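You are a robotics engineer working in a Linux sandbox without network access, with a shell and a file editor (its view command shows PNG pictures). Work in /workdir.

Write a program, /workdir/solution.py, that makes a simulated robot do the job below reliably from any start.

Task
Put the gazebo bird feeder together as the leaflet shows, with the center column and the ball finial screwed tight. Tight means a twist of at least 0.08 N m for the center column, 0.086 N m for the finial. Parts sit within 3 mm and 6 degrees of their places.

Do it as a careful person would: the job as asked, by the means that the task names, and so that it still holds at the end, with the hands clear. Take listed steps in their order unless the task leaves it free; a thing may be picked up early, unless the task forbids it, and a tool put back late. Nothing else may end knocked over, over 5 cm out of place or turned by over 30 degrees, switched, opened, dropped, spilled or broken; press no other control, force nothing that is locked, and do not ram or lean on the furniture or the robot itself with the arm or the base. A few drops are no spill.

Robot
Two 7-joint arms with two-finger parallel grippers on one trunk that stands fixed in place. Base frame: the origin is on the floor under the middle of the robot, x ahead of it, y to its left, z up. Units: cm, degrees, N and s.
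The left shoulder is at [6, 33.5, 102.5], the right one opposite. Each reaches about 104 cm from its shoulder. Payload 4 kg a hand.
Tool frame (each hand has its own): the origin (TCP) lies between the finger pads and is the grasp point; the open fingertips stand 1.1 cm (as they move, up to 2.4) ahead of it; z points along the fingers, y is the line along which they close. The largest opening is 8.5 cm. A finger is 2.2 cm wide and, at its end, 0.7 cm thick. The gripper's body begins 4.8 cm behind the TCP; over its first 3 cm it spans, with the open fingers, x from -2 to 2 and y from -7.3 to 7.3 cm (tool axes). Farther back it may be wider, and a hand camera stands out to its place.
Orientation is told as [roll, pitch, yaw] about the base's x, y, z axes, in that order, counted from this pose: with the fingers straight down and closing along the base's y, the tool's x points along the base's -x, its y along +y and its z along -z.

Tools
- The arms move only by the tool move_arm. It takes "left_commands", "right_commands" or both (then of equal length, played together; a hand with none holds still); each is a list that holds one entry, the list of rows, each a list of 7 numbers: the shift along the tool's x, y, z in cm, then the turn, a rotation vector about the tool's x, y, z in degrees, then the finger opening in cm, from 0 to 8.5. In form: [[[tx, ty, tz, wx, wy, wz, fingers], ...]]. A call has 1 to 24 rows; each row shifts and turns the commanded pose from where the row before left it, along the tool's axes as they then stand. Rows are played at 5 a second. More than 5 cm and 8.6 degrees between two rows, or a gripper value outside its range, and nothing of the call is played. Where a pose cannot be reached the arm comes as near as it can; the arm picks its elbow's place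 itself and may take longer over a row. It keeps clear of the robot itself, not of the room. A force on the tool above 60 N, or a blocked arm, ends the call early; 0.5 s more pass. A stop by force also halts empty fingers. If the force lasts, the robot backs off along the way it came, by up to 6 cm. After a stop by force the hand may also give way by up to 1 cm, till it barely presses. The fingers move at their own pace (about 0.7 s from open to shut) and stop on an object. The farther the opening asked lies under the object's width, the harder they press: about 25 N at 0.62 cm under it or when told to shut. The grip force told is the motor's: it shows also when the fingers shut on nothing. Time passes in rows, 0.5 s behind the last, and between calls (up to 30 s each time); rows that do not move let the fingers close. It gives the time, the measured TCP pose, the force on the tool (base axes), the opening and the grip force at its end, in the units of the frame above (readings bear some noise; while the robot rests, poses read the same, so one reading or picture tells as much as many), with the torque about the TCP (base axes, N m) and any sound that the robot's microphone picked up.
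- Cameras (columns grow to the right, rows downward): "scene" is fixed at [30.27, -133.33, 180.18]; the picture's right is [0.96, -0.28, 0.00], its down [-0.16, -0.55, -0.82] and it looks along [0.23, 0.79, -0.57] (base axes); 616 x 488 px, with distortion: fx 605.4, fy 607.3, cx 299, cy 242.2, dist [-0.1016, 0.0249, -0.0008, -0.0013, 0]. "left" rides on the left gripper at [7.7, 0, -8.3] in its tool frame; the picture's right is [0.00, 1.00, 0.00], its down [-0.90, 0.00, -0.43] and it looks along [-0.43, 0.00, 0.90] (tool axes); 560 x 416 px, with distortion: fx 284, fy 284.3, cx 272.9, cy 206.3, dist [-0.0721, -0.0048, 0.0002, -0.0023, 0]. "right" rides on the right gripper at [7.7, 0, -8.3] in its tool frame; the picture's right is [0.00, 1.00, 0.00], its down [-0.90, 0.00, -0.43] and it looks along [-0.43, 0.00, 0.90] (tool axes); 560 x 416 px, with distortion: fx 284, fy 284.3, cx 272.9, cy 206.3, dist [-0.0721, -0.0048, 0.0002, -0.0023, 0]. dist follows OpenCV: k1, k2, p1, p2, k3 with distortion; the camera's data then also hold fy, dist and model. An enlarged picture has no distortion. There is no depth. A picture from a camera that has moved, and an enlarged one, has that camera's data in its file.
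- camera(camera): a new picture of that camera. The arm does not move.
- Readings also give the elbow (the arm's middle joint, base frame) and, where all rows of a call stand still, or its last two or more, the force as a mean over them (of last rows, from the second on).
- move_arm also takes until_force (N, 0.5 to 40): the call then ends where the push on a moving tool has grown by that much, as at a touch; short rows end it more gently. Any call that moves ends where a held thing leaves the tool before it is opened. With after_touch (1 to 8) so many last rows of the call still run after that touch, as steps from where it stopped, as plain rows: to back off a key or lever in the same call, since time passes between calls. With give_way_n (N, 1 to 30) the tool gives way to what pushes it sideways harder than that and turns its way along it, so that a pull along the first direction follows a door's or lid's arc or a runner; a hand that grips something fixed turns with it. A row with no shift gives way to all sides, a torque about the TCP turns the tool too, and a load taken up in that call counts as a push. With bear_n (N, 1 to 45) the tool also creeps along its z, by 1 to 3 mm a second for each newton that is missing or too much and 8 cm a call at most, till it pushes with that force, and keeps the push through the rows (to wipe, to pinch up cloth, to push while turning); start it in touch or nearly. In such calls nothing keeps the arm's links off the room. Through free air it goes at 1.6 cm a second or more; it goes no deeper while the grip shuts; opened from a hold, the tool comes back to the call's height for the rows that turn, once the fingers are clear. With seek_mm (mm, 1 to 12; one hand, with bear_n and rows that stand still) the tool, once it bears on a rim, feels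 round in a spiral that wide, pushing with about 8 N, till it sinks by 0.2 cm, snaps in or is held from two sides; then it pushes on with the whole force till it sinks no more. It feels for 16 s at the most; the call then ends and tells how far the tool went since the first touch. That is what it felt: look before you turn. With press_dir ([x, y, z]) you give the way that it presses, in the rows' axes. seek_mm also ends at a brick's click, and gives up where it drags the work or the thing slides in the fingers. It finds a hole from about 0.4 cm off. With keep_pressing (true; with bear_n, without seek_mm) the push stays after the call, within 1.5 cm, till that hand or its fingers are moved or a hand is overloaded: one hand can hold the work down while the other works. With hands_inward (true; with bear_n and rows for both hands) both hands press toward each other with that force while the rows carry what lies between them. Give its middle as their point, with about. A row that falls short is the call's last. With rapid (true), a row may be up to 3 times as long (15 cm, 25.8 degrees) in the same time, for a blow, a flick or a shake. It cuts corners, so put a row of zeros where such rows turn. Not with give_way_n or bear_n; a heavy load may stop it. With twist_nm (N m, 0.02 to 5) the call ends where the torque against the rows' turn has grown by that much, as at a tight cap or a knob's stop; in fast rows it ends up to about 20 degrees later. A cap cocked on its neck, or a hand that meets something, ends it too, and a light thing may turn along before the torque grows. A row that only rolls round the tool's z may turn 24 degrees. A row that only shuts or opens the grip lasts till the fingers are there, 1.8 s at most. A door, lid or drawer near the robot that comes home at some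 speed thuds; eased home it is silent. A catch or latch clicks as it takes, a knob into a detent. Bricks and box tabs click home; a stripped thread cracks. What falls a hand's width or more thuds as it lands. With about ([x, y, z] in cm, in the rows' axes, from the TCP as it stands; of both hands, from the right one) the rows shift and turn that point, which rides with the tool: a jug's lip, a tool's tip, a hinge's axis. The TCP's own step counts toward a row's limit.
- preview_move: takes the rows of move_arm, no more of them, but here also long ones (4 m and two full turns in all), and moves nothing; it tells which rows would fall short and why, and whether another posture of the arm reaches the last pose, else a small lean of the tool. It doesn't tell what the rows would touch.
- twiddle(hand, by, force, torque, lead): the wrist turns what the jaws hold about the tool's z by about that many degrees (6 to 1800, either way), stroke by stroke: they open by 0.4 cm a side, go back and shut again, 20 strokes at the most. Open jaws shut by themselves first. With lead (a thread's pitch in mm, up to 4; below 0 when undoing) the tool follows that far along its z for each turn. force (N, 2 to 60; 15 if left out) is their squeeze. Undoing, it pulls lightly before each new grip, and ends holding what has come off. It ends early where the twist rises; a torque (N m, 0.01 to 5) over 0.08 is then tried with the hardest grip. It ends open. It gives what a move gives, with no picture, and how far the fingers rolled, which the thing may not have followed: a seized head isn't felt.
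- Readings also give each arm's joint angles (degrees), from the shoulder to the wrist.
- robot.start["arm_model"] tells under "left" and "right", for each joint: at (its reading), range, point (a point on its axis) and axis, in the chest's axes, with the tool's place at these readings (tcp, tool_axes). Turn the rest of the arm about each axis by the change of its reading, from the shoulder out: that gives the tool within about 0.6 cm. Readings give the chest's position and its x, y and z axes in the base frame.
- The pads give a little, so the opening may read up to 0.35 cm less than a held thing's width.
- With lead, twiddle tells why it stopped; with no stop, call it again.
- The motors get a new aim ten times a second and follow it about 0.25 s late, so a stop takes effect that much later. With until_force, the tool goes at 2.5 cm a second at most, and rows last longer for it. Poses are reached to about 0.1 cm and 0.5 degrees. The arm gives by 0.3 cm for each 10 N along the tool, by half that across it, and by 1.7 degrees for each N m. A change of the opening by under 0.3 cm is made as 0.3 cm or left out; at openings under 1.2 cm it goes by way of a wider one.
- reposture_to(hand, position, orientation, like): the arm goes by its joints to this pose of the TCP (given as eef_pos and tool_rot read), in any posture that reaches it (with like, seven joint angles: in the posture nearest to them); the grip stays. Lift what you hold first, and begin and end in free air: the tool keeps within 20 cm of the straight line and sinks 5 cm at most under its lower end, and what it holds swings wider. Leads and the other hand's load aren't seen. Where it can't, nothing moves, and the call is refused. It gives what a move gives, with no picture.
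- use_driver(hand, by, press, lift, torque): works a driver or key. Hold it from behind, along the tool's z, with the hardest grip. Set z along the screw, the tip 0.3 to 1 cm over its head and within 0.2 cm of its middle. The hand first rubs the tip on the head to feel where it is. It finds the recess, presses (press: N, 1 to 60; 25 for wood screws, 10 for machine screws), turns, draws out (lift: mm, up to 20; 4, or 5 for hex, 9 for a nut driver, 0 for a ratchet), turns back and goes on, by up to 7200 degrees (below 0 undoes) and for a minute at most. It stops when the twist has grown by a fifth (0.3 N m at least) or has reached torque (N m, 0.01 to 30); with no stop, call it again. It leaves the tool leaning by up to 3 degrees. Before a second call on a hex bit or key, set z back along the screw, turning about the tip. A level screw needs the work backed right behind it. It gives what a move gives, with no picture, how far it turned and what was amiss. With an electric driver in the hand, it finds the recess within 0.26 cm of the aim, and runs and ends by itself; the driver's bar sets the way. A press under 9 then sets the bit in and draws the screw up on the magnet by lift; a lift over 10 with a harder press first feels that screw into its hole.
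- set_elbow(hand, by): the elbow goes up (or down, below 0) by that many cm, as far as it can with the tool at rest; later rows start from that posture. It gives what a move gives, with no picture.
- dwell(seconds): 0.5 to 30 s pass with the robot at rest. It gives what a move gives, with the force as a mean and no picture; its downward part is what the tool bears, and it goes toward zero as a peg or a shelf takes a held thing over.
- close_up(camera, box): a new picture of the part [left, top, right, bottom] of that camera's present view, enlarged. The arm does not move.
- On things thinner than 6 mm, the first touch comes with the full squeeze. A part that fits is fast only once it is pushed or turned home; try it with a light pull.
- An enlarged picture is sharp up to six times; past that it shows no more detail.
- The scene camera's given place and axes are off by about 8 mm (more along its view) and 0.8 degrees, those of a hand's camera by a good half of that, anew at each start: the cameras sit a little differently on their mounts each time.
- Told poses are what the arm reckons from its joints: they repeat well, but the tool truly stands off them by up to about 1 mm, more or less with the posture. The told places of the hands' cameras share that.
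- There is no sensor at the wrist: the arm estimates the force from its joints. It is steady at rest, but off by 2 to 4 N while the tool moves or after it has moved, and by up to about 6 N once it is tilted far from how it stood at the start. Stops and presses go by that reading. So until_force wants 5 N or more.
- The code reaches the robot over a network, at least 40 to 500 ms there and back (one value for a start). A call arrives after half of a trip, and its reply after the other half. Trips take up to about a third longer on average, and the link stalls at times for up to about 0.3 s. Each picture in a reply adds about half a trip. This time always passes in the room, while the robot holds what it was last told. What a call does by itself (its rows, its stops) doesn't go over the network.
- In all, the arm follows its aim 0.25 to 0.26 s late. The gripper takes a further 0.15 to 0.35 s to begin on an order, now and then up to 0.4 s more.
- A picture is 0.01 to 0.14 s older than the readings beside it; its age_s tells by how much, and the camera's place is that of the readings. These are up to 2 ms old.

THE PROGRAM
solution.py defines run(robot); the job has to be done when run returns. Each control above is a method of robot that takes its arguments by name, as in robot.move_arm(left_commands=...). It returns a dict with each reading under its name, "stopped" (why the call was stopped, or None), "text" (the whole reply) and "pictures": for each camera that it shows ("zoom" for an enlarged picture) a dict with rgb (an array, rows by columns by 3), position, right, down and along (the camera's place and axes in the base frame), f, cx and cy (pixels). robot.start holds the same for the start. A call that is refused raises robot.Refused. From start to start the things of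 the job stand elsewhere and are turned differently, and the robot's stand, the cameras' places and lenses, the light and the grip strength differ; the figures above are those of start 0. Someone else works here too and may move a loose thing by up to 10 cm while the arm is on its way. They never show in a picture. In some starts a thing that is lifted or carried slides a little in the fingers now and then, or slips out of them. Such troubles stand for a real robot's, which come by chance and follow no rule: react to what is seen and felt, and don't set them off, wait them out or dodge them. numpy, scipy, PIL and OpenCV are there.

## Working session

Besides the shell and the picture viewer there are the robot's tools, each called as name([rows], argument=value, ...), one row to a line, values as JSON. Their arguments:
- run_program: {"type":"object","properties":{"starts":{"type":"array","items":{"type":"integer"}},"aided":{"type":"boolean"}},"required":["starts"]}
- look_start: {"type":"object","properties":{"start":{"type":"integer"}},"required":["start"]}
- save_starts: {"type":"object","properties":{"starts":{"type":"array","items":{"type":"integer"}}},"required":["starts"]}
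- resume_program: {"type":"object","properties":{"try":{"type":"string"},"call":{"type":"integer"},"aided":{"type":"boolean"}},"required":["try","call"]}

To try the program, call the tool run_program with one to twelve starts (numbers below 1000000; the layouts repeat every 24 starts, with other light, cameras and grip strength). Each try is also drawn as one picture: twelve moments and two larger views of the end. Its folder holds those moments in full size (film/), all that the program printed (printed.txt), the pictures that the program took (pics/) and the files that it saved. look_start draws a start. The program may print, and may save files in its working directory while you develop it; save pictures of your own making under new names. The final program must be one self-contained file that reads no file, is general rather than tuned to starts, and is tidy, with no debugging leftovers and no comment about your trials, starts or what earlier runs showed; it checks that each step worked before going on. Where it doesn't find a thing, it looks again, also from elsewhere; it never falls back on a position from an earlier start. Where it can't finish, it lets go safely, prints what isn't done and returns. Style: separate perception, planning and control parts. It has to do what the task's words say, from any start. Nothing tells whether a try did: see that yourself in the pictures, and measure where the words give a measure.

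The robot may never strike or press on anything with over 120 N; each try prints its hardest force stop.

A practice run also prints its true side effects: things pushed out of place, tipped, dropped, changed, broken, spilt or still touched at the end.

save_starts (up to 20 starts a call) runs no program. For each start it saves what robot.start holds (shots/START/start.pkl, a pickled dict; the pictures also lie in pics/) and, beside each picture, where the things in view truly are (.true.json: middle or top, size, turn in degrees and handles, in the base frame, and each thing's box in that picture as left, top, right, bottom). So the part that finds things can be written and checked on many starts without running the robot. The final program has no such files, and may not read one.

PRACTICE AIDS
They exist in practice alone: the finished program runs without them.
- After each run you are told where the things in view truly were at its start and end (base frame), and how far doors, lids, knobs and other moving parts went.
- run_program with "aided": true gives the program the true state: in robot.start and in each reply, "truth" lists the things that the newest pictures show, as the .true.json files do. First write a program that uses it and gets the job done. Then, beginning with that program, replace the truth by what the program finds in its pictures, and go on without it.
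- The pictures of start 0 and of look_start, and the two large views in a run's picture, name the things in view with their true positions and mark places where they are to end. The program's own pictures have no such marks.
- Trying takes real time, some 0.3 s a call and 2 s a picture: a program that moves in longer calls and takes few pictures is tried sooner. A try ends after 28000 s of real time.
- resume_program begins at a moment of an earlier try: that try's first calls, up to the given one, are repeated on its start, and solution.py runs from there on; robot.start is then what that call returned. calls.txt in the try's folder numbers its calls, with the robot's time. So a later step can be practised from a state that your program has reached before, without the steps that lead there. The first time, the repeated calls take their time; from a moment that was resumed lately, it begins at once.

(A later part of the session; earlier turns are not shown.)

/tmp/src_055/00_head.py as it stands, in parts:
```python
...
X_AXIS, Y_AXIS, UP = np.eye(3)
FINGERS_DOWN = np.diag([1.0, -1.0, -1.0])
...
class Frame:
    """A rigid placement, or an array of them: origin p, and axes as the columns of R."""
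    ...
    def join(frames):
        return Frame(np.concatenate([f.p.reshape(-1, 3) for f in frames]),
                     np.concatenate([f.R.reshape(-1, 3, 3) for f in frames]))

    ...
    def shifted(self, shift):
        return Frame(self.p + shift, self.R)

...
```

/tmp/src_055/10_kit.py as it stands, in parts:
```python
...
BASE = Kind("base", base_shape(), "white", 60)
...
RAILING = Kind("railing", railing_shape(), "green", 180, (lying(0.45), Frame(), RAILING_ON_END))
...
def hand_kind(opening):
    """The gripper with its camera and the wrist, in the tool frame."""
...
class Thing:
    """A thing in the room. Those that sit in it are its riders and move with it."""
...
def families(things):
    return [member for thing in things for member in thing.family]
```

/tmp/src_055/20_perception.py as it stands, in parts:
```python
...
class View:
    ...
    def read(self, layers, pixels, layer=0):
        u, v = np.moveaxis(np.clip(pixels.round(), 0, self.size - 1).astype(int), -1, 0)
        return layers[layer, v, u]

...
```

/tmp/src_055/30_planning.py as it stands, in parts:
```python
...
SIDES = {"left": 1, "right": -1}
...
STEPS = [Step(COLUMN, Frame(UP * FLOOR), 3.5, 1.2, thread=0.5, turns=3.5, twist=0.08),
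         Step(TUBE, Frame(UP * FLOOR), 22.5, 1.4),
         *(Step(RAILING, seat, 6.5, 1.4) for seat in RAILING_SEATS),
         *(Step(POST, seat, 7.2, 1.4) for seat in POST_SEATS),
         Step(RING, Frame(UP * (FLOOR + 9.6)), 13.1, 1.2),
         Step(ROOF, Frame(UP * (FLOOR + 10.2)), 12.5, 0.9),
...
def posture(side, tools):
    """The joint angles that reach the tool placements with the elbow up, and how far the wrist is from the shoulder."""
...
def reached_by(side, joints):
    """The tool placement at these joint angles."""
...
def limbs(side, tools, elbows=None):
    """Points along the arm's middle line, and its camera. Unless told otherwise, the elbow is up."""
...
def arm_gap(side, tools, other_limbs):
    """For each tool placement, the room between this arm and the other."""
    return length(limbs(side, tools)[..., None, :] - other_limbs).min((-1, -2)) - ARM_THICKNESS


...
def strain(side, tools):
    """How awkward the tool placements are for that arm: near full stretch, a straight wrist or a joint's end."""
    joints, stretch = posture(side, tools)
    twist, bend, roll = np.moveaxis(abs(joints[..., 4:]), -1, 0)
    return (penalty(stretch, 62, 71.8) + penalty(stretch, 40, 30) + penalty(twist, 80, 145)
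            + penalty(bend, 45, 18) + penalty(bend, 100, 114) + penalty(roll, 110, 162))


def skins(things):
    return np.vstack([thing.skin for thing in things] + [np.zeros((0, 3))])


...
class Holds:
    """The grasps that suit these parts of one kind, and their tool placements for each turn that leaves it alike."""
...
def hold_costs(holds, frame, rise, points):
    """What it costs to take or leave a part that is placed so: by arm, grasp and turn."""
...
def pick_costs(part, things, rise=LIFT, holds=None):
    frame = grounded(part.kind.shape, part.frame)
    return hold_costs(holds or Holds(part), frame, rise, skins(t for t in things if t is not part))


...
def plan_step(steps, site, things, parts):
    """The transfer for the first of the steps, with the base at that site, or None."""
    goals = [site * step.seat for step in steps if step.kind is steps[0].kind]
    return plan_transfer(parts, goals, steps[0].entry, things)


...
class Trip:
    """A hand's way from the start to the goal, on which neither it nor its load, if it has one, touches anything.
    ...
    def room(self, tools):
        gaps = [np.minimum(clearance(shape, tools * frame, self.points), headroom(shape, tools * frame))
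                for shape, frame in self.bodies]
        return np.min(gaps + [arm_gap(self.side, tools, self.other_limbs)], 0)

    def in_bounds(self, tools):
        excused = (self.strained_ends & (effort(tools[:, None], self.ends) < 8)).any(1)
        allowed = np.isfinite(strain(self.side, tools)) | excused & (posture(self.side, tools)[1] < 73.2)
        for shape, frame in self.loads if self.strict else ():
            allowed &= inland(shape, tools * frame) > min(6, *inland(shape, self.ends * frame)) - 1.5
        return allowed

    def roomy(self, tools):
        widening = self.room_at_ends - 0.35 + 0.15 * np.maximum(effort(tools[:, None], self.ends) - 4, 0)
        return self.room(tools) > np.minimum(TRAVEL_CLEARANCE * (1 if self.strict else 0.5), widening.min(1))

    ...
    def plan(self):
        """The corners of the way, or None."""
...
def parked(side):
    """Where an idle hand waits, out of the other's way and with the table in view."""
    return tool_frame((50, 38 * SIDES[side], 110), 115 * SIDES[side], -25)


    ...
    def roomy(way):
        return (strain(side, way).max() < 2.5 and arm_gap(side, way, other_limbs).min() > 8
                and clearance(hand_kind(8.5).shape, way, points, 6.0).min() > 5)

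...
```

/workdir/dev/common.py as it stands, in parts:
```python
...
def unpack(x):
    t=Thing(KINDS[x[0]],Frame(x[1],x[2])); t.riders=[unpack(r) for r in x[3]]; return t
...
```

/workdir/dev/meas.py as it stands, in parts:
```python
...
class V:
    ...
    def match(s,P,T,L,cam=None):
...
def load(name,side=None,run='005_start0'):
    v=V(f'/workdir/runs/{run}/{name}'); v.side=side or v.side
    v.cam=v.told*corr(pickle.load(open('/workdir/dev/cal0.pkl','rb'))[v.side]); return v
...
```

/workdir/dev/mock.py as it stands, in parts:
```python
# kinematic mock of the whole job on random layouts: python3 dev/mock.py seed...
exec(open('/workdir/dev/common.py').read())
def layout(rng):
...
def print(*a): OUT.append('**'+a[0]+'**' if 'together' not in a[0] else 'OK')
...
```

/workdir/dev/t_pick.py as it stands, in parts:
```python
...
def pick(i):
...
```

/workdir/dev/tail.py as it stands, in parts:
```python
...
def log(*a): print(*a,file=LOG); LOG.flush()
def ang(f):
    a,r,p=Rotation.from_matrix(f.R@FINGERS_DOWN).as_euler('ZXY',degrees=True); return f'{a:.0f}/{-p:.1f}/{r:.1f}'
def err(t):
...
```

```bash
cd /workdir && cat dev/mock.py; cat > dev/t_186.py <<'EOF'
exec(open('/workdir/dev/common.py').read())
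def ang(f):
    a,r,p=Rotation.from_matrix(f.R@FINGERS_DOWN).as_euler('ZXY',degrees=True); return f'{a:.0f}/{-p:.1f}/{r:.1f}'
st=pickle.load(open('/workdir/runs/055_start186/s0258.pkl','rb'))
loose=[unpack(x) for x in st['world']]; things=families(loose); base=next(t for t in loose if t.kind is BASE)
for t in loose: print(t.kind.name,t.frame.p,round(float(t.frame.yaw)))
steps=[STEPS[i] for i in st['steps']]
parts=[t for t in things if t.kind is RAILING]
for k in range(6):
    for side in SIDES:
        holds=Holds(*parts)
        goal=base.frame*steps[k].seat
        pc=hold_costs(holds,goal,6.5,skins(things))
        s=list(SIDES).index(side)
        pk=np.min([pick_costs(p,things,holds=holds)[s].min(1) for p in parts],0)
        print(k,goal.p,side,'place',pc[s].min(1),'pick',pk)
tr=plan_step(steps,base.frame,things,parts); print(tr.side,tr.pick.p,ang(tr.pick),tr.place.p,ang(tr.place),tr.cost)
goal=tr.place.shifted(UP*6.5); start=tr.pick.shifted(UP*3.5)
other=limbs('left',parked('left'))
e=Frame.join([start,goal])
print(posture('right',e),strain('right',e),arm_gap('right',e,other))
EOF
python3 dev/t_186.py
```

```text
# kinematic mock of the whole job on random layouts: python3 dev/mock.py seed...
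exec(open('/workdir/dev/common.py').read())
def layout(rng):
    dy=rng.uniform(-13,13); dx=rng.uniform(-2,3); W=[Thing(LEAFLET,Frame.upright((rng.uniform(88,98),dy+rng.uniform(-8,8),74),rng.uniform(-13,13)))]; far=rng.integers(8)
    for k,x,y,yaw in ((BASE,74,2,None),(RING,77,-33,None),(ROOF,78,35,None),(RAILING_RACK,57.5,-20,-90),(POST_RACK,57,23,-90),(TUBE,75,-15,None),(FINIAL,56,1,None)):
        for n in range(500):
            j=1+n/12
            f=Frame.upright((x+dx+rng.uniform(-5,5)*j*(0.6 if yaw else 1),y+dy+rng.uniform(-5,5)*j,74),rng.uniform(0,360) if yaw is None else yaw+rng.uniform(-22,22))*k.rests[0]
            if k is (RING,ROOF,FINIAL,TUBE,0,0,0,0)[far]: f=f.shifted(X_AXIS*(rng.uniform(82,97 if far<2 else 90)-f.p[0]))
            t=Thing(k,f)
            if t.skin[:,0].min()>49 and t.skin[:,0].max()<108 and (not W or clearance(k.shape,f[None],skins(families(W)))[0]>2.0): break
        W.append(t)
    return W[1:]+W[:1]
def rd(side,f): return {side+'_eef_pos':f.p,side+'_tool_rot':Rotation.from_matrix(f.R@READING_ZERO).as_euler('xyz',degrees=True),side+'_elbow':limbs(side,f)[6],side+'_joint angles':posture(side,f)[0]}
class Robot:
    class Refused(Exception): pass
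    def __init__(s):
        s.t={x:parked(x) for x in SIDES}; s.start={}; s.rows=0
        for x in SIDES: s.start.update(rd(x,s.t[x])); s.start[x+'_grip_width']=8.5
    def move_arm(s,**k):
        side='left' if 'left_commands' in k else 'right'; rows=np.array(k[side+'_commands'][0]); s.rows+=len(rows)+4
        assert length(rows[:,:3]).max()<5 and length(rows[:,3:6]).max()<8.6 and len(rows)<=24
        for r in rows:
            n=s.t[side]*Frame.step(r[:6])
            if posture(side,n)[1]>73.3: OUT.append('(stretch)'); break
            s.t[side]=n
        a=JOB.arms[side]; w=max(rows[-1,6],a.grasp.width if a.grasp else 0)
        return {**rd(side,s.t[side]),side+'_grip_width':w,'stopped':None}
    def reposture_to(s,**k): return {'stopped':None}
    def set_elbow(s,**k): return {'stopped':None}
Arm.look=lambda *a:None
track=search=fit=lambda *a,**k:None
support=confirm=lambda *a:(1,100)
def wind(self,axis,hold,sweep,strokes):
    j=JOB; h=j.part.frame.p[2]-j.seat.p[2]
    j.base.move_to(Frame.upright(j.base.frame.p+np.r_[RNG.normal(0,.4,2),0],j.base.frame.yaw+RNG.uniform(-30,30))); j.part.move_to(j.seat)
    if OUT[-1][:2]!='sw': OUT.append(f'sw{sweep:.0f}')
    return 0
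Arm.wind=wind
def wrapm(name,txt):
    f=getattr(Job,name)
    def g(self,*a): OUT.append(txt(self,*a)); return f(self,*a)
    setattr(Job,name,g)
wrapm('take',lambda s,t:f'{t.part.kind.name.split()[-1][:3]}-{t.side[0]}{t.cost:.0f}')
wrapm('make_room',lambda s:'[ROOM]' if len(s.steps)<17 else '')
wrapm('set_aside',lambda s,*a:'[aside]')
wrapm('put_down',lambda s,*a:'[PUTDOWN]')
_print=print
def print(*a): OUT.append('**'+a[0]+'**' if 'together' not in a[0] else 'OK')
def setup(seed):
    global JOB,OUT,RNG
    RNG=np.random.default_rng(seed); OUT=['']; JOB=j=Job(Robot()); j.loose=layout(RNG) if seed<1000 else sorted([unpack(x) for x in pickle.load(open('/workdir/dev/worlds.pkl','rb'))[seed%100]],key=lambda t:t.kind is LEAFLET); j.missing=[]; j.base=next(t for t in j.loose if t.kind is BASE); j.survey=lambda:None; return j
if __name__=='__main__':
  for seed in map(int,sys.argv[1:]):
    j=setup(seed); t0=time.time(); b=j.base.frame.p[:2].round()
    j.run(); _print(seed,b,j.base.frame.p[:2].round(),' '.join(OUT),f'{time.time()-t0:.0f}s',flush=True)
leaflet [88.62  7.2  74.18] -2
base [64.39 14.18 73.96] 47
roof [74.8  47.12 74.01] 44
railing rack [57.27 -8.61 74.05] -90
post rack [56.24 36.07 74.  ] -89
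eave ring [ 82.08 -28.93  74.08] -4
finial [ 58.   -28.28  75.83] 0
0 [65.81 20.25 75.16] left place [inf inf inf inf inf inf] pick [0.25 0.66 0.74 0.63 1.23 0.61]
0 [65.81 20.25 75.16] right place [7.15 7.3  5.78 5.93 4.61 4.76] pick [0.59 0.53 1.   0.73 1.23 0.83]
1 [59.84 18.45 75.15] left place [2.86 2.9  2.19 1.85 2.1  1.25] pick [0.25 0.66 0.74 0.63 1.23 0.61]
1 [59.84 18.45 75.15] right place [inf inf inf inf inf inf] pick [0.59 0.53 1.   0.73 1.23 0.83]
2 [58.42 12.38 75.15] left place [2.82 2.89 2.35 3.16 2.21  inf] pick [0.25 0.66 0.74 0.63 1.23 0.61]
2 [58.42 12.38 75.15] right place [2.75 2.9  1.84 1.99 1.05 1.46] pick [0.59 0.53 1.   0.73 1.23 0.83]
3 [62.97  8.11 75.16] left place [inf inf inf inf inf inf] pick [0.25 0.66 0.74 0.63 1.23 0.61]
3 [62.97  8.11 75.16] right place [2.48 2.63 1.7  1.85 1.05 1.09] pick [0.59 0.53 1.   0.73 1.23 0.83]
4 [68.94  9.92 75.16] left place [2.78 2.93 1.71 2.75 1.22  inf] pick [0.25 0.66 0.74 0.63 1.23 0.61]
4 [68.94  9.92 75.16] right place [5.4  6.54  inf  inf  inf  inf] pick [0.59 0.53 1.   0.73 1.23 0.83]
5 [70.36 15.99 75.16] left place [2.48 2.63 1.71 1.85 1.22 1.17] pick [0.25 0.66 0.74 0.63 1.23 0.61]
5 [70.36 15.99 75.16] right place [inf inf inf inf inf inf] pick [0.59 0.53 1.   0.73 1.23 0.83]
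right [ 55.06 -17.04  80.17] -90/-47.0/0.0 [63.63 20.76 80.68] 167/-47.0/0.0 6.097936775324724
(array([[ -7.75,  48.31,   0.  ,  96.57, -56.88,  59.92, -41.2 ],
       [ 58.88,  68.02,   0.  ,  40.49,  50.46,  64.51,  87.91]]), array([49.56, 69.07])) [0.   1.56] [48.23  1.75]
```

```bash
cd /workdir && python3 - <<'EOF'
import glob,re
for fn in sorted(glob.glob('runs/0[45]*_start*/log.txt')):
    L=[l.strip() for l in open(fn) if l.startswith(('#','!!!'))]
    out=[]
    for i,l in enumerate(L):
        m=re.match(r'# approach (\w+) ([a-z ]+) \[.* cost ([\d.]+)',l)
        if m and float(m[3])>=4.5 and m[2]!='finial': out.append(f'{m[1][0]}:{m[2]}:{m[3]}')
        if l.startswith('# make_room'): out.append('ROOM@'+l.split('call ')[1].split()[0])
        if m and m[2]=='base': out.append('shift')
        if l.startswith('!!!'): out.append('!'+l[11:].split('|')[0].strip()[-32:])
    print(fn.split('/')[1],' '.join(out))
EOF
```

```text
041_start13 ROOM@35
041_start18 ROOM@36
043_start36 
043_start37 
043_start40 !inial slipped out of the fingers
043_start43 
045_start36 ROOM@36
045_start37 ROOM@36
045_start38 ROOM@35 !the finial is not where it was
045_start39 ROOM@36 !ght hand's fingers met something
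045_start40 ROOM@36 !the right hand has no clear way !iling slipped out of the fingers ! ring slipped out of the fingers
045_start41 ROOM@36 ! tube slipped out of the fingers ROOM@342 ! bring the seed tube to its seat ROOM@385 ! bring the seed tube to its seat ROOM@410 ! bring the seed tube to its seat ROOM@435 ! bring the seed tube to its seat ROOM@461 ! bring the seed tube to its seat ROOM@485 ! bring the seed tube to its seat
045_start42 ROOM@36 !inial slipped out of the fingers ROOM@117 !ingers did not close on the base ROOM@151
045_start43 ROOM@35
046_start41 r:seed tube:8.5 ROOM@57 shift l:railing:4.5 ! ring slipped out of the fingers
047_start36 
047_start37 r:seed tube:5.9 r:seed tube:8.9 r:seed tube:4.9
047_start38 
047_start39 
048_start36 l:post:39.1 r:post:35.0 l:post:7.1
048_start38 
048_start39 r:railing:4.8 r:railing:11.5 r:railing:5.3 r:railing:7.3
050_start20 ROOM@36 shift !s did not close on the eave ring
050_start22 ROOM@36 shift !he seed tube is not where it was l:railing:4.7 ROOM@704 !can bring the finial to its seat
050_start23 ROOM@35 shift !ght hand's fingers met something l:railing:4.7 r:railing:4.9
051_start20 
052_start20 ROOM@8 shift
053_start164 ROOM@36 shift
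053_start166 ROOM@36 shift r:railing:4.6 !iling slipped out of the fingers r:railing:4.5
053_start168 ROOM@36 shift
053_start169 ROOM@35 shift r:railing:4.8 l:railing:4.5
053_start170 ROOM@36 shift r:railing:5.4
053_start171 ROOM@36 shift ! tube slipped out of the fingers r:railing:6.8 !s did not close on the eave ring ! ring slipped out of the fingers
053_start172 ROOM@36 shift
053_start173 ROOM@36 shift !eft hand's fingers met something ROOM@134 shift l:railing:4.6
054_start174 ROOM@36 shift r:railing:5.5
054_start175 ROOM@36 shift l:railing:5.1
054_start176 ROOM@36 shift l:railing:4.5 l:railing:4.7 !ailing does not sit in its place !st met something on its way down !e post does not go into its seat
054_start177 ROOM@36 shift ROOM@309 shift ! roof slipped out of the fingers
054_start178 ROOM@36 shift l:railing:4.6 !inial slipped out of the fingers
054_start179 ROOM@36 shift l:railing:5.3 r:railing:4.6
054_start180 ROOM@36 shift l:railing:4.7 r:railing:6.8
054_start181 ROOM@35 shift l:railing:4.5
055_start182 ROOM@35 shift r:railing:4.6 ! ring slipped out of the fingers
055_start183 ROOM@36 shift !eft hand's fingers met something ROOM@100 shift l:railing:5.6
055_start184 ROOM@36 shift l:railing:5.1 !he eave ring is not where it was !ght hand's fingers met something !ght hand's fingers met something
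055_start185 ROOM@36 shift r:railing:4.6
055_start186 ROOM@36 shift r:railing:6.1 !the right hand has no clear way !the right hand has no clear way r:railing:5.3 r:railing:5.3 r:railing:5.3 !the right hand has no clear way !ng sits too badly in the fingers !ight hand was stopped on its way !ight hand was stopped on its way !ight hand was stopped on its way
055_start187 ROOM@36 shift l:railing:5.3
055_start189 ROOM@36 shift l:railing:4.6 l:railing:4.8
055_start191 ROOM@36 shift !iling slipped out of the fingers l:railing:8.7
```

```bash
cd /workdir && cat >> dev/t_186.py <<'EOF'
hand=hand_kind(1.6).shape
part=tr.part; part.frame=part.frame.shifted(UP*3.5)
oth=[t for t in things if t is not part]+[Thing(hand_kind(8.5),parked('left'))]
T=Trip('right',start,goal,hand,part,oth,other)
print('room at ends',T.room_at_ends)
for i in range(4):
    t0=time.time(); r=T.plan(); print(r is not None,T.strict,time.time()-t0)
q=posture('right',e)[0]
for s in np.linspace(0,1,11):
    f=reached_by('right',q[0]+s*(q[1]-q[0]))[None]
    print(f.p[0],ang(f[0]),strain('right',f),T.room(f),arm_gap('right',f,other),T.in_bounds(f),T.roomy(f))
EOF
python3 dev/t_186.py | tail -17
```

```text
       [ 58.88,  68.02,   0.  ,  40.49,  50.46,  64.51,  87.91]]), array([49.56, 69.07])) [0.   1.56] [48.23  1.75]
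room at ends [1.6  1.34]
True True 8.436002016067505
True True 6.606822490692139
False False 19.950907945632935
False False 21.317076444625854
[ 55.06 -17.04  83.67] -90/-47.0/0.0 [0.] [1.6] [48.23] [ True] [ True]
[ 53.45 -14.5   81.28] -64/-39.2/10.2 [0.] [-0.39] [46.94] [ True] [False]
[ 52.62 -12.72  79.06] -37/-29.1/16.1 [0.] [-1.46] [46.47] [ True] [False]
[ 52.79 -11.26  77.2 ] -8/-18.7/16.7 [0.] [-3.64] [44.71] [ True] [False]
[53.98 -9.63 75.92] 20/-10.8/12.7 [0.] [-5.14] [40.09] [ True] [False]
[56.03 -7.37 75.37] 47/-7.2/5.9 [0.] [-5.78] [33.21] [ True] [False]
[58.57 -4.12 75.71] 72/-8.5/-1.6 [0.03] [-5.45] [25.77] [ True] [False]
[61.15  0.37 77.04] 98/-14.5/-7.5 [0.23] [-4.06] [18.27] [ True] [False]
[63.21  6.13 79.4 ] 123/-24.2/-9.8 [0.58] [-1.42] [11.05] [ True] [False]
[64.2  13.04 82.8 ] 146/-35.7/-7.3 [1.04] [-1.06] [4.93] [ True] [False]
[63.63 20.76 87.18] 167/-47.0/0.0 [1.56] [1.34] [1.75] [ True] [ True]
```

```bash
cd /workdir && for r in 055_start183 055_start184 054_start176; do echo == $r; grep -n -B7 'MISHAP' runs/$r/log.txt | cut -c1-210; done
```

```text
== 055_start183
111-64    l 8r [67.89  4.47 84.4 ] -66/15.2/0.0 F [ 0.  0. -0.] Tz 0.07 g 6.8 0 q [ 14  54 -13  61   0  54  45] t 183.3  
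112-65    look l 355.3
113-  track base [73.74  4.72 74.08] yaw 53.9 lean [-0.  0.] moved [ 0.01  0.01 -0.  ] [ 0. -0.  0.] sup ['0.97/348'] 
114-66    l 9r [68.34  3.53 80.08] -66/15.2/0.0 F [ 3.  0. -0.] Tz -0.18 g 6.8 0 q [ 15  58 -13  61   0  50  45] t 186.2  
115-67    l 4r [68.57  3.08 78.53] -66/14.8/0.0 F [0. 0. 4.] Tz -0.08 g 6.8 2 q [ 15  60 -13  60   1  50  45] t 187.6  
116-68    l 2r [68.6   3.08 78.52] -66/14.7/-0.2 F [-2.  2.  2.] Tz 0.07 g 6.8 0 q [ 15  60 -13  59   1  50  45] t 188.8 stopped in row 2 (left hand): FORCE 
117-69    l 2r [68.59  3.08 78.53] -66/15.1/-0.2 F [0. 1. 1.] Tz 0.14 g 6.8 1 q [ 15  60 -13  60   1  50  45] t 190.1 stopped in row 2 (left hand): FORCE 
118:!!! MISHAP the left hand's fingers met something | call 69
== 055_start184
870-626    r 7r [67.25 -8.2  87.28] 2/21.3/8.3 F [ 0.  0. -0.] Tz 0.05 g 3.93 0 q [ 41  45  34  83 -40  39   8] t 1166.2  
871-627    r 7r [ 68.43 -10.93  84.85] -34/14.4/-0.4 F [ 1. -1. -2.] Tz 0.09 g 3.93 0 q [ 46  60  52  63 -36  64 -38] t 1168.2  
872-628    r set_elbow [ 68.45 -10.92  84.81] -34/14.4/-0.4 F [ 2. -2. -3.] Tz 0.1 g 3.93 0 q [ 33  53  17  62  -1  58 -57] t 1170.4  [('right hand out of reach, approached as far as the arm can', 'row 1')]
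873-629    r 6r [ 72.85 -21.77  81.56] -37/45.0/0.1 F [ 2. -1. -2.] Tz 0.08 g 3.93 0 q [ 49  61  43  85  12  23 -78] t 1172.1  
874-630    r set_elbow [ 72.83 -21.79  81.54] -37/45.1/0.1 F [ 2. -1. -2.] Tz 0.15 g 3.93 0 q [  37   55   20   85   51   31 -108] t 1174.4  [('right hand out of reach, approached as far as the arm can', 'row 1
875-631    look r 427.8
876-  track eave ring [ 75.28 -31.4   74.  ] yaw 23.4 lean [ 0. -0.] moved [ 0.05  0.06 -0.  ] [-0.   0.   0.5] sup ['0.04/247'] 
877:!!! MISHAP the eave ring is not where it was | call 631
--
964-701    r 7r [ 77.87 -16.51  80.89] -35/52.1/0.1 F [ 0. -2. -0.] Tz 0.16 g 3.89 0 q [  42   64   23   71   50   37 -109] t 1348.3  
965-702    r set_elbow [ 77.96 -16.5   80.95] -35/52.1/0.2 F [-0. -1. -2.] Tz 0.09 g 3.89 0 q [  39   64   17   71   57   40 -112] t 1349.4  [('right hand out of reach, approached as far as the arm can', 'row 1
966-703    look r 455.8
967-  track eave ring [ 81.37 -26.81  73.93] yaw 24.6 lean [0. 0.] moved [-0.03 -0.21 -0.05] [-0. -0. -0.] sup ['1.00/243'] 
968-704    r 10r [ 80.77 -18.84  77.93] -36/52.1/0.1 F [-1. -0. -4.] Tz 0.07 g 3.89 0 q [  35   68   17   66   57   38 -111] t 1352.3  
969-705    r 4r [ 82.03 -19.37  77.61] -35/52.0/-0.1 F [-1. -1. -2.] Tz -0.02 g 3.89 1 q [  34   69   17   64   56   37 -109] t 1354.0 stopped in row 4 (right hand): FORCE 
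970-706    r 2r [ 82.12 -19.35  77.58] -35/52.5/0.0 F [-1. -1. -2.] Tz 0.03 g 3.89 0 q [  34   70   18   64   57   37 -110] t 1355.5 stopped in row 2 (right hand): FORCE 
971:!!! MISHAP the right hand's fingers met something | call 706
--
1016-738    r 7r [ 78.89 -16.82  80.85] -35/52.1/-0.1 F [-1. -1. -2.] Tz 0.31 g 3.89 0 q [  42   66   27   69   44   36 -104] t 1424.1  
1017-739    r set_elbow [ 78.85 -16.83  80.84] -35/52.1/0.1 F [-0. -2. -2.] Tz 0.31 g 3.89 0 q [  40   65   21   69   52   38 -109] t 1425.2  [('right hand out of reach, approached as far as the arm can', 'row 
1018-740    look r 453.8
1019-  track eave ring [ 82.29 -27.21  73.96] yaw 24.7 lean [0. 0.] moved [-0.06 -0.25 -0.05] [-0. -0.  0.] sup ['1.00/246'] 
1020-741    r 10r [ 81.8  -19.2   77.95] -35/51.6/-0.1 F [ 2. -2. -2.] Tz 0.05 g 3.89 0 q [  35   69   20   64   51   37 -106] t 1428.2  
1021-742    r 4r [ 83.08 -19.98  77.58] -36/52.6/0.0 F [2. 2. 6.] Tz -0.31 g 3.93 1 q [  34   71   21   62   51   36 -106] t 1429.6  
1022-743    r 2r [ 83.08 -19.96  77.57] -35/52.5/0.0 F [-0.  2. 14.] Tz -0.37 g 3.96 3 q [  34   71   21   62   51   36 -106] t 1430.5  
1023:!!! MISHAP the right hand's fingers met something | call 743
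== 054_start176
461-344    l 1r [55.97  8.83 81.08] 52/33.1/-0.2 F [ 1. -0.  0.] Tz 0.57 g 1.6 0 q [  51   50   14   86   30   51 -114] t 704.2  
462-345    l 8r [53.57  5.91 87.  ] 52/33.1/-0.3 F [ 1. -1. -1.] Tz 0.21 g 1.6 0 q [  54   45   13   83   28   60 -113] t 706.4  
463-# inspect | call 345 real 743
464-346    look l 310.0
465-347    look r 866.8
466-  track base [62.02  6.7  74.01] yaw -8.1 lean [ 0.  -0.1] moved [-0.01 -0.01  0.03] [0.  0.  0.2] sup ['0.93/523', '0.85/730'] 
467-  track railing [57.13 10.53 75.58] yaw -128.4 lean [ 0.1 -0.1] moved [ 0.01 -0.01  0.12] [-0.   0.1 -0.2] sup ['0.88/43', '0.69/84'] 
468:!!! MISHAP the railing does not sit in its place | call 347
--
939-691    look r 866.8
940-  track base [62.07  6.88 73.97] yaw -7.8 lean [ 0.1 -0.1] moved [-0.07  0.01  0.  ] [ 0.  0. -0.] sup ['0.83/755', '0.86/1039'] 
941-  track post [65.06  0.38 82.29] yaw -127.4 lean [-0.6 -0.5] moved [0.1  0.08 0.02] [ 0.3 -0.4  0. ] sup ['0.80/10', '0.43/42'] 
942-692    l 1r [64.99  0.2  91.01] 37/32.0/0.3 F [ 1. -0. -1.] Tz 0.53 g 1.56 40 q [ 50  53  16  58  20  64 -86] t 1383.9  
943-693    l 2r [64.85  0.17 90.36] 38/32.9/0.6 F [ 2. -1.  0.] Tz 0.55 g 1.56 40 q [ 50  54  17  58  21  64 -87] t 1384.9  
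944-694    l 9r [64.92  0.16 89.73] 38/33.1/0.2 F [ 2. -1.  0.] Tz 0.33 g 1.56 39 q [ 51  54  17  59  21  63 -88] t 1386.5 stopped in row 5 (left hand): FORCE 
945-695    l 8r [64.93  0.21 89.74] 38/32.6/0.3 F [ 0. -1. -0.] Tz 0.45 g 1.56 40 q [ 50  54  17  59  21  63 -87] t 1387.6 stopped in row 3 (left hand): FORCE 
946:!!! MISHAP the post met something on its way down | call 695
--
1091-  track base [62.08  6.85 74.02] yaw -7.8 lean [ 0.1 -0.1] moved [-0.   -0.02  0.  ] [ 0.  0. -0.] sup ['0.87/685', '0.87/824'] 
1092-  track post [64.87  0.01 77.77] yaw -125.1 lean [ 0.5 -0. ] moved [-0.06 -0.03  0.02] [-0.2  0.4  0. ] sup ['0.40/10', '0.91/43'] 
1093-793    l 5r [64.91  0.12 85.81] 40/32.3/0.4 F [ 0. -1. -2.] Tz 0.39 g 1.56 40 q [ 46  57   6  59  30  64 -96] t 1545.4  
1094-794    l 5r [65.1   0.15 85.75] 40/32.3/-0.1 F [-1. -1.  2.] Tz 0.54 g 1.56 40 q [ 46  57   6  59  30  63 -96] t 1547.0  
1095-795    l 15r [65.11  0.15 85.75] 40/32.3/-0.1 F [ 0. -1. -2.] Tz 0.46 g 1.56 40 q [ 46  57   6  59  30  63 -96] t 1548.6 stopped in row 5 (left hand): FORCE 
1096-  TRY post [ 0.26 -0.09  1.9 ] 2.7 [-0.   0.5] False
1097-796    l 5r [65.07  0.15 86.41] 40/32.3/-0.1 F [ 0. -1. -2.] Tz 0.26 g 1.56 40 q [ 46  56   6  59  30  64 -95] t 1550.2  
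1098:!!! MISHAP the post does not go into its seat | call 796
```

```bash
cd /workdir && sed -n '438,470p' runs/054_start176/log.txt | cut -c1-190; grep -n '^# \|INSPECT\|MISHAP' runs/054_start176/log.txt | sed -n '28,200p' | grep -v 'inspect |\|insert |\|fit_part' | cut -c1-170
```

```text
327    l 6r [69.13 -6.1  86.27] -23/32.7/-0.2 F [ 0. -1. -2.] Tz 0.29 g 0.88 40 q [ 48  51  27  76 -31  26  11] t 677.1  
328    l 6r [63.91 -5.07 86.41] -2/32.8/0.0 F [ 2. -2. -1.] Tz 0.29 g 0.88 39 q [ 67  54  47  82 -30  31 -18] t 678.9  
329    l set_elbow [64.01 -5.11 86.48] -2/32.9/-0.1 F [ 1. -1. -2.] Tz 0.32 g 0.88 40 q [ 56  48  25  81   5  28 -45] t 681.2  [('left hand out of reach, approached as far as the arm can', '
330    l 10r [58.   -1.32 94.8 ] 18/32.9/0.1 F [ 2. -1. -1.] Tz 0.27 g 0.88 40 q [ 68  41  37  81   7  47 -65] t 683.8  
331    l set_elbow [58.03 -1.31 94.8 ] 18/32.9/0.0 F [ 1. -0. -1.] Tz 0.23 g 0.88 40 q [ 56  38  15  81  27  50 -79] t 685.4  [('left hand out of reach, approached as far as the arm can', 'r
332    l 8r [53.96  5.16 96.26] 35/32.9/0.2 F [ 1. -1. -1.] Tz 0.33 g 0.88 40 q [ 60  34  20  86  25  57 -92] t 687.6  
333    l 10r [55.85  9.11 87.33] 52/32.9/0.3 F [ 0. -2. -1.] Tz 0.44 g 0.88 40 q [  56   46   24   84   20   55 -103] t 690.2  
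334    l set_elbow [55.87  9.08 87.35] 52/33.0/0.3 F [ 0. -1. -1.] Tz 0.34 g 0.88 40 q [  51   45   14   84   28   58 -109] t 691.4  [('left hand out of reach, approached as far as the arm c
# insert | call 334 real 724
335    look l 385.0
336    look r 860.4
  track base [62.04  6.68 73.96] yaw -8.2 lean [ 0.  -0.1] moved [ 0.13 -0.08  0.02] [-0.   0.  -0.1] sup ['0.92/436', '0.86/752'] 
  track railing [57.05 10.77 81.7 ] yaw 52.0 lean [ 0.1 -0.6] moved [-0.02  0.12  0.16] [ 0.4 -0.1  0. ] sup ['1.00/16', '0.94/31'] 
337    l 2r [55.92  8.96 86.7 ] 52/32.8/-0.3 F [ 1. -0.  1.] Tz 0.47 g 0.88 40 q [  51   45   14   84   28   56 -110] t 693.7  
338    l 8r [55.94  8.85 82.88] 52/32.4/-0.1 F [ 2. -1. -1.] Tz 0.49 g 0.88 40 q [  51   49   14   85   28   53 -112] t 695.9  
339    look l 304.3
340    look r 860.4
  track base [62.03  6.7  73.98] yaw -8.3 lean [ 0.  -0.1] moved [-0.01  0.02  0.02] [-0.   0.  -0.1] sup ['0.92/413', '0.85/707'] 
  track railing [57.09 10.49 77.2 ] yaw 52.0 lean [0.2 0.2] moved [-0.02  0.02 -0.01] [-0.1  0.1  0. ] sup ['1.00/15', '0.87/30'] 
341    l 1r [55.95  8.84 82.89] 52/32.5/-0.1 F [ 1. -1. -1.] Tz 0.42 g 0.88 39 q [  51   49   14   85   28   53 -112] t 697.8  
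342    l 5r [55.97  8.95 82.4 ] 51/32.8/-0.2 F [ 1. -0.  0.] Tz 0.34 g 0.88 39 q [  51   49   14   86   28   52 -112] t 699.4  
343    l 13r [55.97  8.82 81.08] 52/33.1/-0.2 F [ 1. -0.  0.] Tz 0.56 g 0.88 40 q [  51   50   14   86   30   51 -114] t 702.7 stopped in row 13 (left hand): FORCE 
  TRY railing [0.02 0.07 0.24] -0.1 [ 0.4 -0.1] True
344    l 1r [55.97  8.83 81.08] 52/33.1/-0.2 F [ 1. -0.  0.] Tz 0.57 g 1.6 0 q [  51   50   14   86   30   51 -114] t 704.2  
345    l 8r [53.57  5.91 87.  ] 52/33.1/-0.3 F [ 1. -1. -1.] Tz 0.21 g 1.6 0 q [  54   45   13   83   28   60 -113] t 706.4  
# inspect | call 345 real 743
346    look l 310.0
347    look r 866.8
  track base [62.02  6.7  74.01] yaw -8.1 lean [ 0.  -0.1] moved [-0.01 -0.01  0.03] [0.  0.  0.2] sup ['0.93/523', '0.85/730'] 
  track railing [57.13 10.53 75.58] yaw -128.4 lean [ 0.1 -0.1] moved [ 0.01 -0.01  0.12] [-0.   0.1 -0.2] sup ['0.88/43', '0.69/84'] 
!!! MISHAP the railing does not sit in its place | call 347
# recover | call 347 real 746
348    l 14r [ 53.65   5.97 110.05] 52/33.1/-0.3 F [ 3. -1. -2.] Tz 0.46 g 1.6 0 q [ 54  34  13  60  26  90 -95] t 711.1  
359:  INSPECT railing [0.093, 0.016, -0.146] [-0.1  0.1 -0.3]
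361:# approach right railing [ 61.72 -10.43  74.63] yaw -103.3 lean [-0.  0.] pick 77/40.0/-0.0 place [60.76 13.34 80.82] -8/40.0/0.0 cost 3.3 | call 264 real 604
413:  INSPECT railing [-0.06, -0.075, -0.132] [-0.2  0.1 -0.3]
415:# approach left railing [ 55.92 -15.52  74.65] yaw -102.2 lean [-0.  0.] pick -102/33.0/0.0 place [55.8   9.08 80.83] 52/33.0/0.0 cost 4.7 | call 305 real 670
468:!!! MISHAP the railing does not sit in its place | call 347
469:# recover | call 347 real 746
497:# take_stock | call 374 real 780
558:  INSPECT railing [-0.055, -0.041, -0.045] [ 0.1 -0.1 -0.3]
560:# approach right railing [57.23 -9.44 74.68] yaw -103.4 lean [-0.  0.] pick 77/47.0/-0.0 place [56.99  2.48 80.69] 112/47.1/0.0 cost 3.1 | call 418 real 918
599:  INSPECT railing [-0.03, 0.025, -0.051] [ 0.  -0.2 -0.4]
601:# approach right railing [ 58.68 -22.43  74.66] yaw -103.2 lean [-0.  0.] pick -103/-40.0/0.0 place [58.95  0.93 80.7 ] 172/-40.0/-0.1 cost 3.5 | call 446 real 957
648:  INSPECT railing [0.044, 0.032, -0.126] [ 0.5 -0.  -0.1]
650:# approach left railing [ 54.38 -21.41  74.68] yaw -102.8 lean [-0.  0.] pick -103/40.0/0.0 place [65.62  1.31 80.76] 52/40.1/0.0 cost 4.1 | call 482 real 1018
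705:  INSPECT railing [-0.047, 0.06, 0.337] [ 0.3 -0.1 -0.9]
707:# approach right post [57.61 28.92 74.67] yaw -97.9 lean [ 0. -0.] pick 82/45.0/0.0 place [69.19  5.49 84.15] 82/45.1/0.0 cost 2.7 | call 526 real 1103
753:  INSPECT post [-0.067, 0.045, 0.058] [0.  0.1 0. ]
755:# approach left post [53.6  33.76 74.62] yaw -97.6 lean [ 0. -0.] pick -53/-0.0/-0.0 place [66.37 12.68 84.21] -83/-0.1/0.0 cost 1.2 | call 561 real 1164
800:  INSPECT post [-0.035, -0.012, -0.019] [ 0.1  0.3 -0. ]
802:# approach left post [53.28 29.36 74.65] yaw -98.0 lean [ 0. -0.] pick -23/-0.0/-0.0 place [59.25 13.51 84.35] -23/-0.1/0.1 cost 0.0 | call 595 real 1220
839:  INSPECT post [-0.061, -0.01, 0.047] [ 0.   0.4 -0. ]
841:# approach left post [58.73 37.46 74.66] yaw -98.0 lean [ 0. -0.] pick 37/-0.0/0.0 place [54.94  7.84 84.31] 37/0.0/0.1 cost 0.3 | call 621 real 1264
878:  INSPECT post [-0.04, -0.078, 0.093] [-0.   0.2  0. ]
880:# approach left post [54.53 38.14 74.67] yaw -98.0 lean [ 0. -0.] pick 7/-0.0/0.0 place [57.72  1.14 84.3 ] 7/-0.0/0.1 cost 0.1 | call 647 real 1302
918:  INSPECT post [-0.046, -0.049, 0.089] [ 0.1  0.4 -0. ]
920:# approach left post [58.06 33.16 74.68] yaw -98.0 lean [ 0. -0.] pick 67/30.0/0.0 place [64.67  0.04 84.18] 37/30.0/0.1 cost 0.8 | call 674 real 1347
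946:!!! MISHAP the post met something on its way down | call 695
947:# recover | call 695 real 1381
966:# take_stock | call 713 real 1417
1098:!!! MISHAP the post does not go into its seat | call 796
1099:# recover | call 796 real 1573
1119:# take_stock | call 815 real 1608
1127:# put_down | call 815 real 1609
1140:# approach left post [56.07 56.02 74.  ] yaw 0.0 lean [ 0. -0.] pick 90/30.0/-0.0 place [64.61  0.05 84.2 ] 37/29.9/0.2 cost 0.9 | call 825 real 1629
1187:  INSPECT post [-0.071, 0.005, 0.061] [ 0.2  0.2 -0. ]
1189:# approach right eave ring [ 81.29 -30.26  74.06] yaw 39.9 lean [ 0. -0.] pick 40/45.0/0.0 place [58.49  1.07 87.4 ] -8/44.8/0.1 cost 1.7 | call 858 real 1690
1235:  INSPECT eave ring [0.009, 0.055, 0.042] [ 0.1 -0.4  0.3]
1237:# approach left roof [75.19 49.53 74.08] yaw 14.5 lean [0. 0.] pick 14/15.0/-0.0 place [61.76  6.89 95.33] -8/14.9/0.1 cost 0.8 | call 893 real 1750
1279:  INSPECT roof [0.091, 0.001, 0.22] [-0.1  0.   0.1]
1281:# approach left finial [64.95 31.41 75.83] yaw 22.0 lean [ 21.4 -53. ] pick -68/-4.2/0.0 place [62.12  7.82 97.84] -98/89.9/-0.1 cost 2.3 | call 924 real 1821
1336:# screw | call 965 real 1886
1344:  INSPECT finial [0.055, -0.057, 0.593] [ 0.1  0.2 -1.2]
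1385:  INSPECT finial [0.043, -0.058, 0.398] [ 0.1  0.4 -0.1]
1427:  INSPECT finial [0.021, -0.084, 0.191] [-0.5  0.7  0.1]
1452:  INSPECT finial [0.032, -0.073, 0.106] [-0.3  0.5 -0.2]
1478:  INSPECT finial [0.014, -0.076, 0.008] [ 0.1  0.4 -0.4]
1503:  INSPECT finial [-0.046, 0.018, -0.035] [-0.3  0.  -0.1]
1528:  INSPECT finial [0.081, -0.009, -0.032] [-0.  -0.  -0.6]
```

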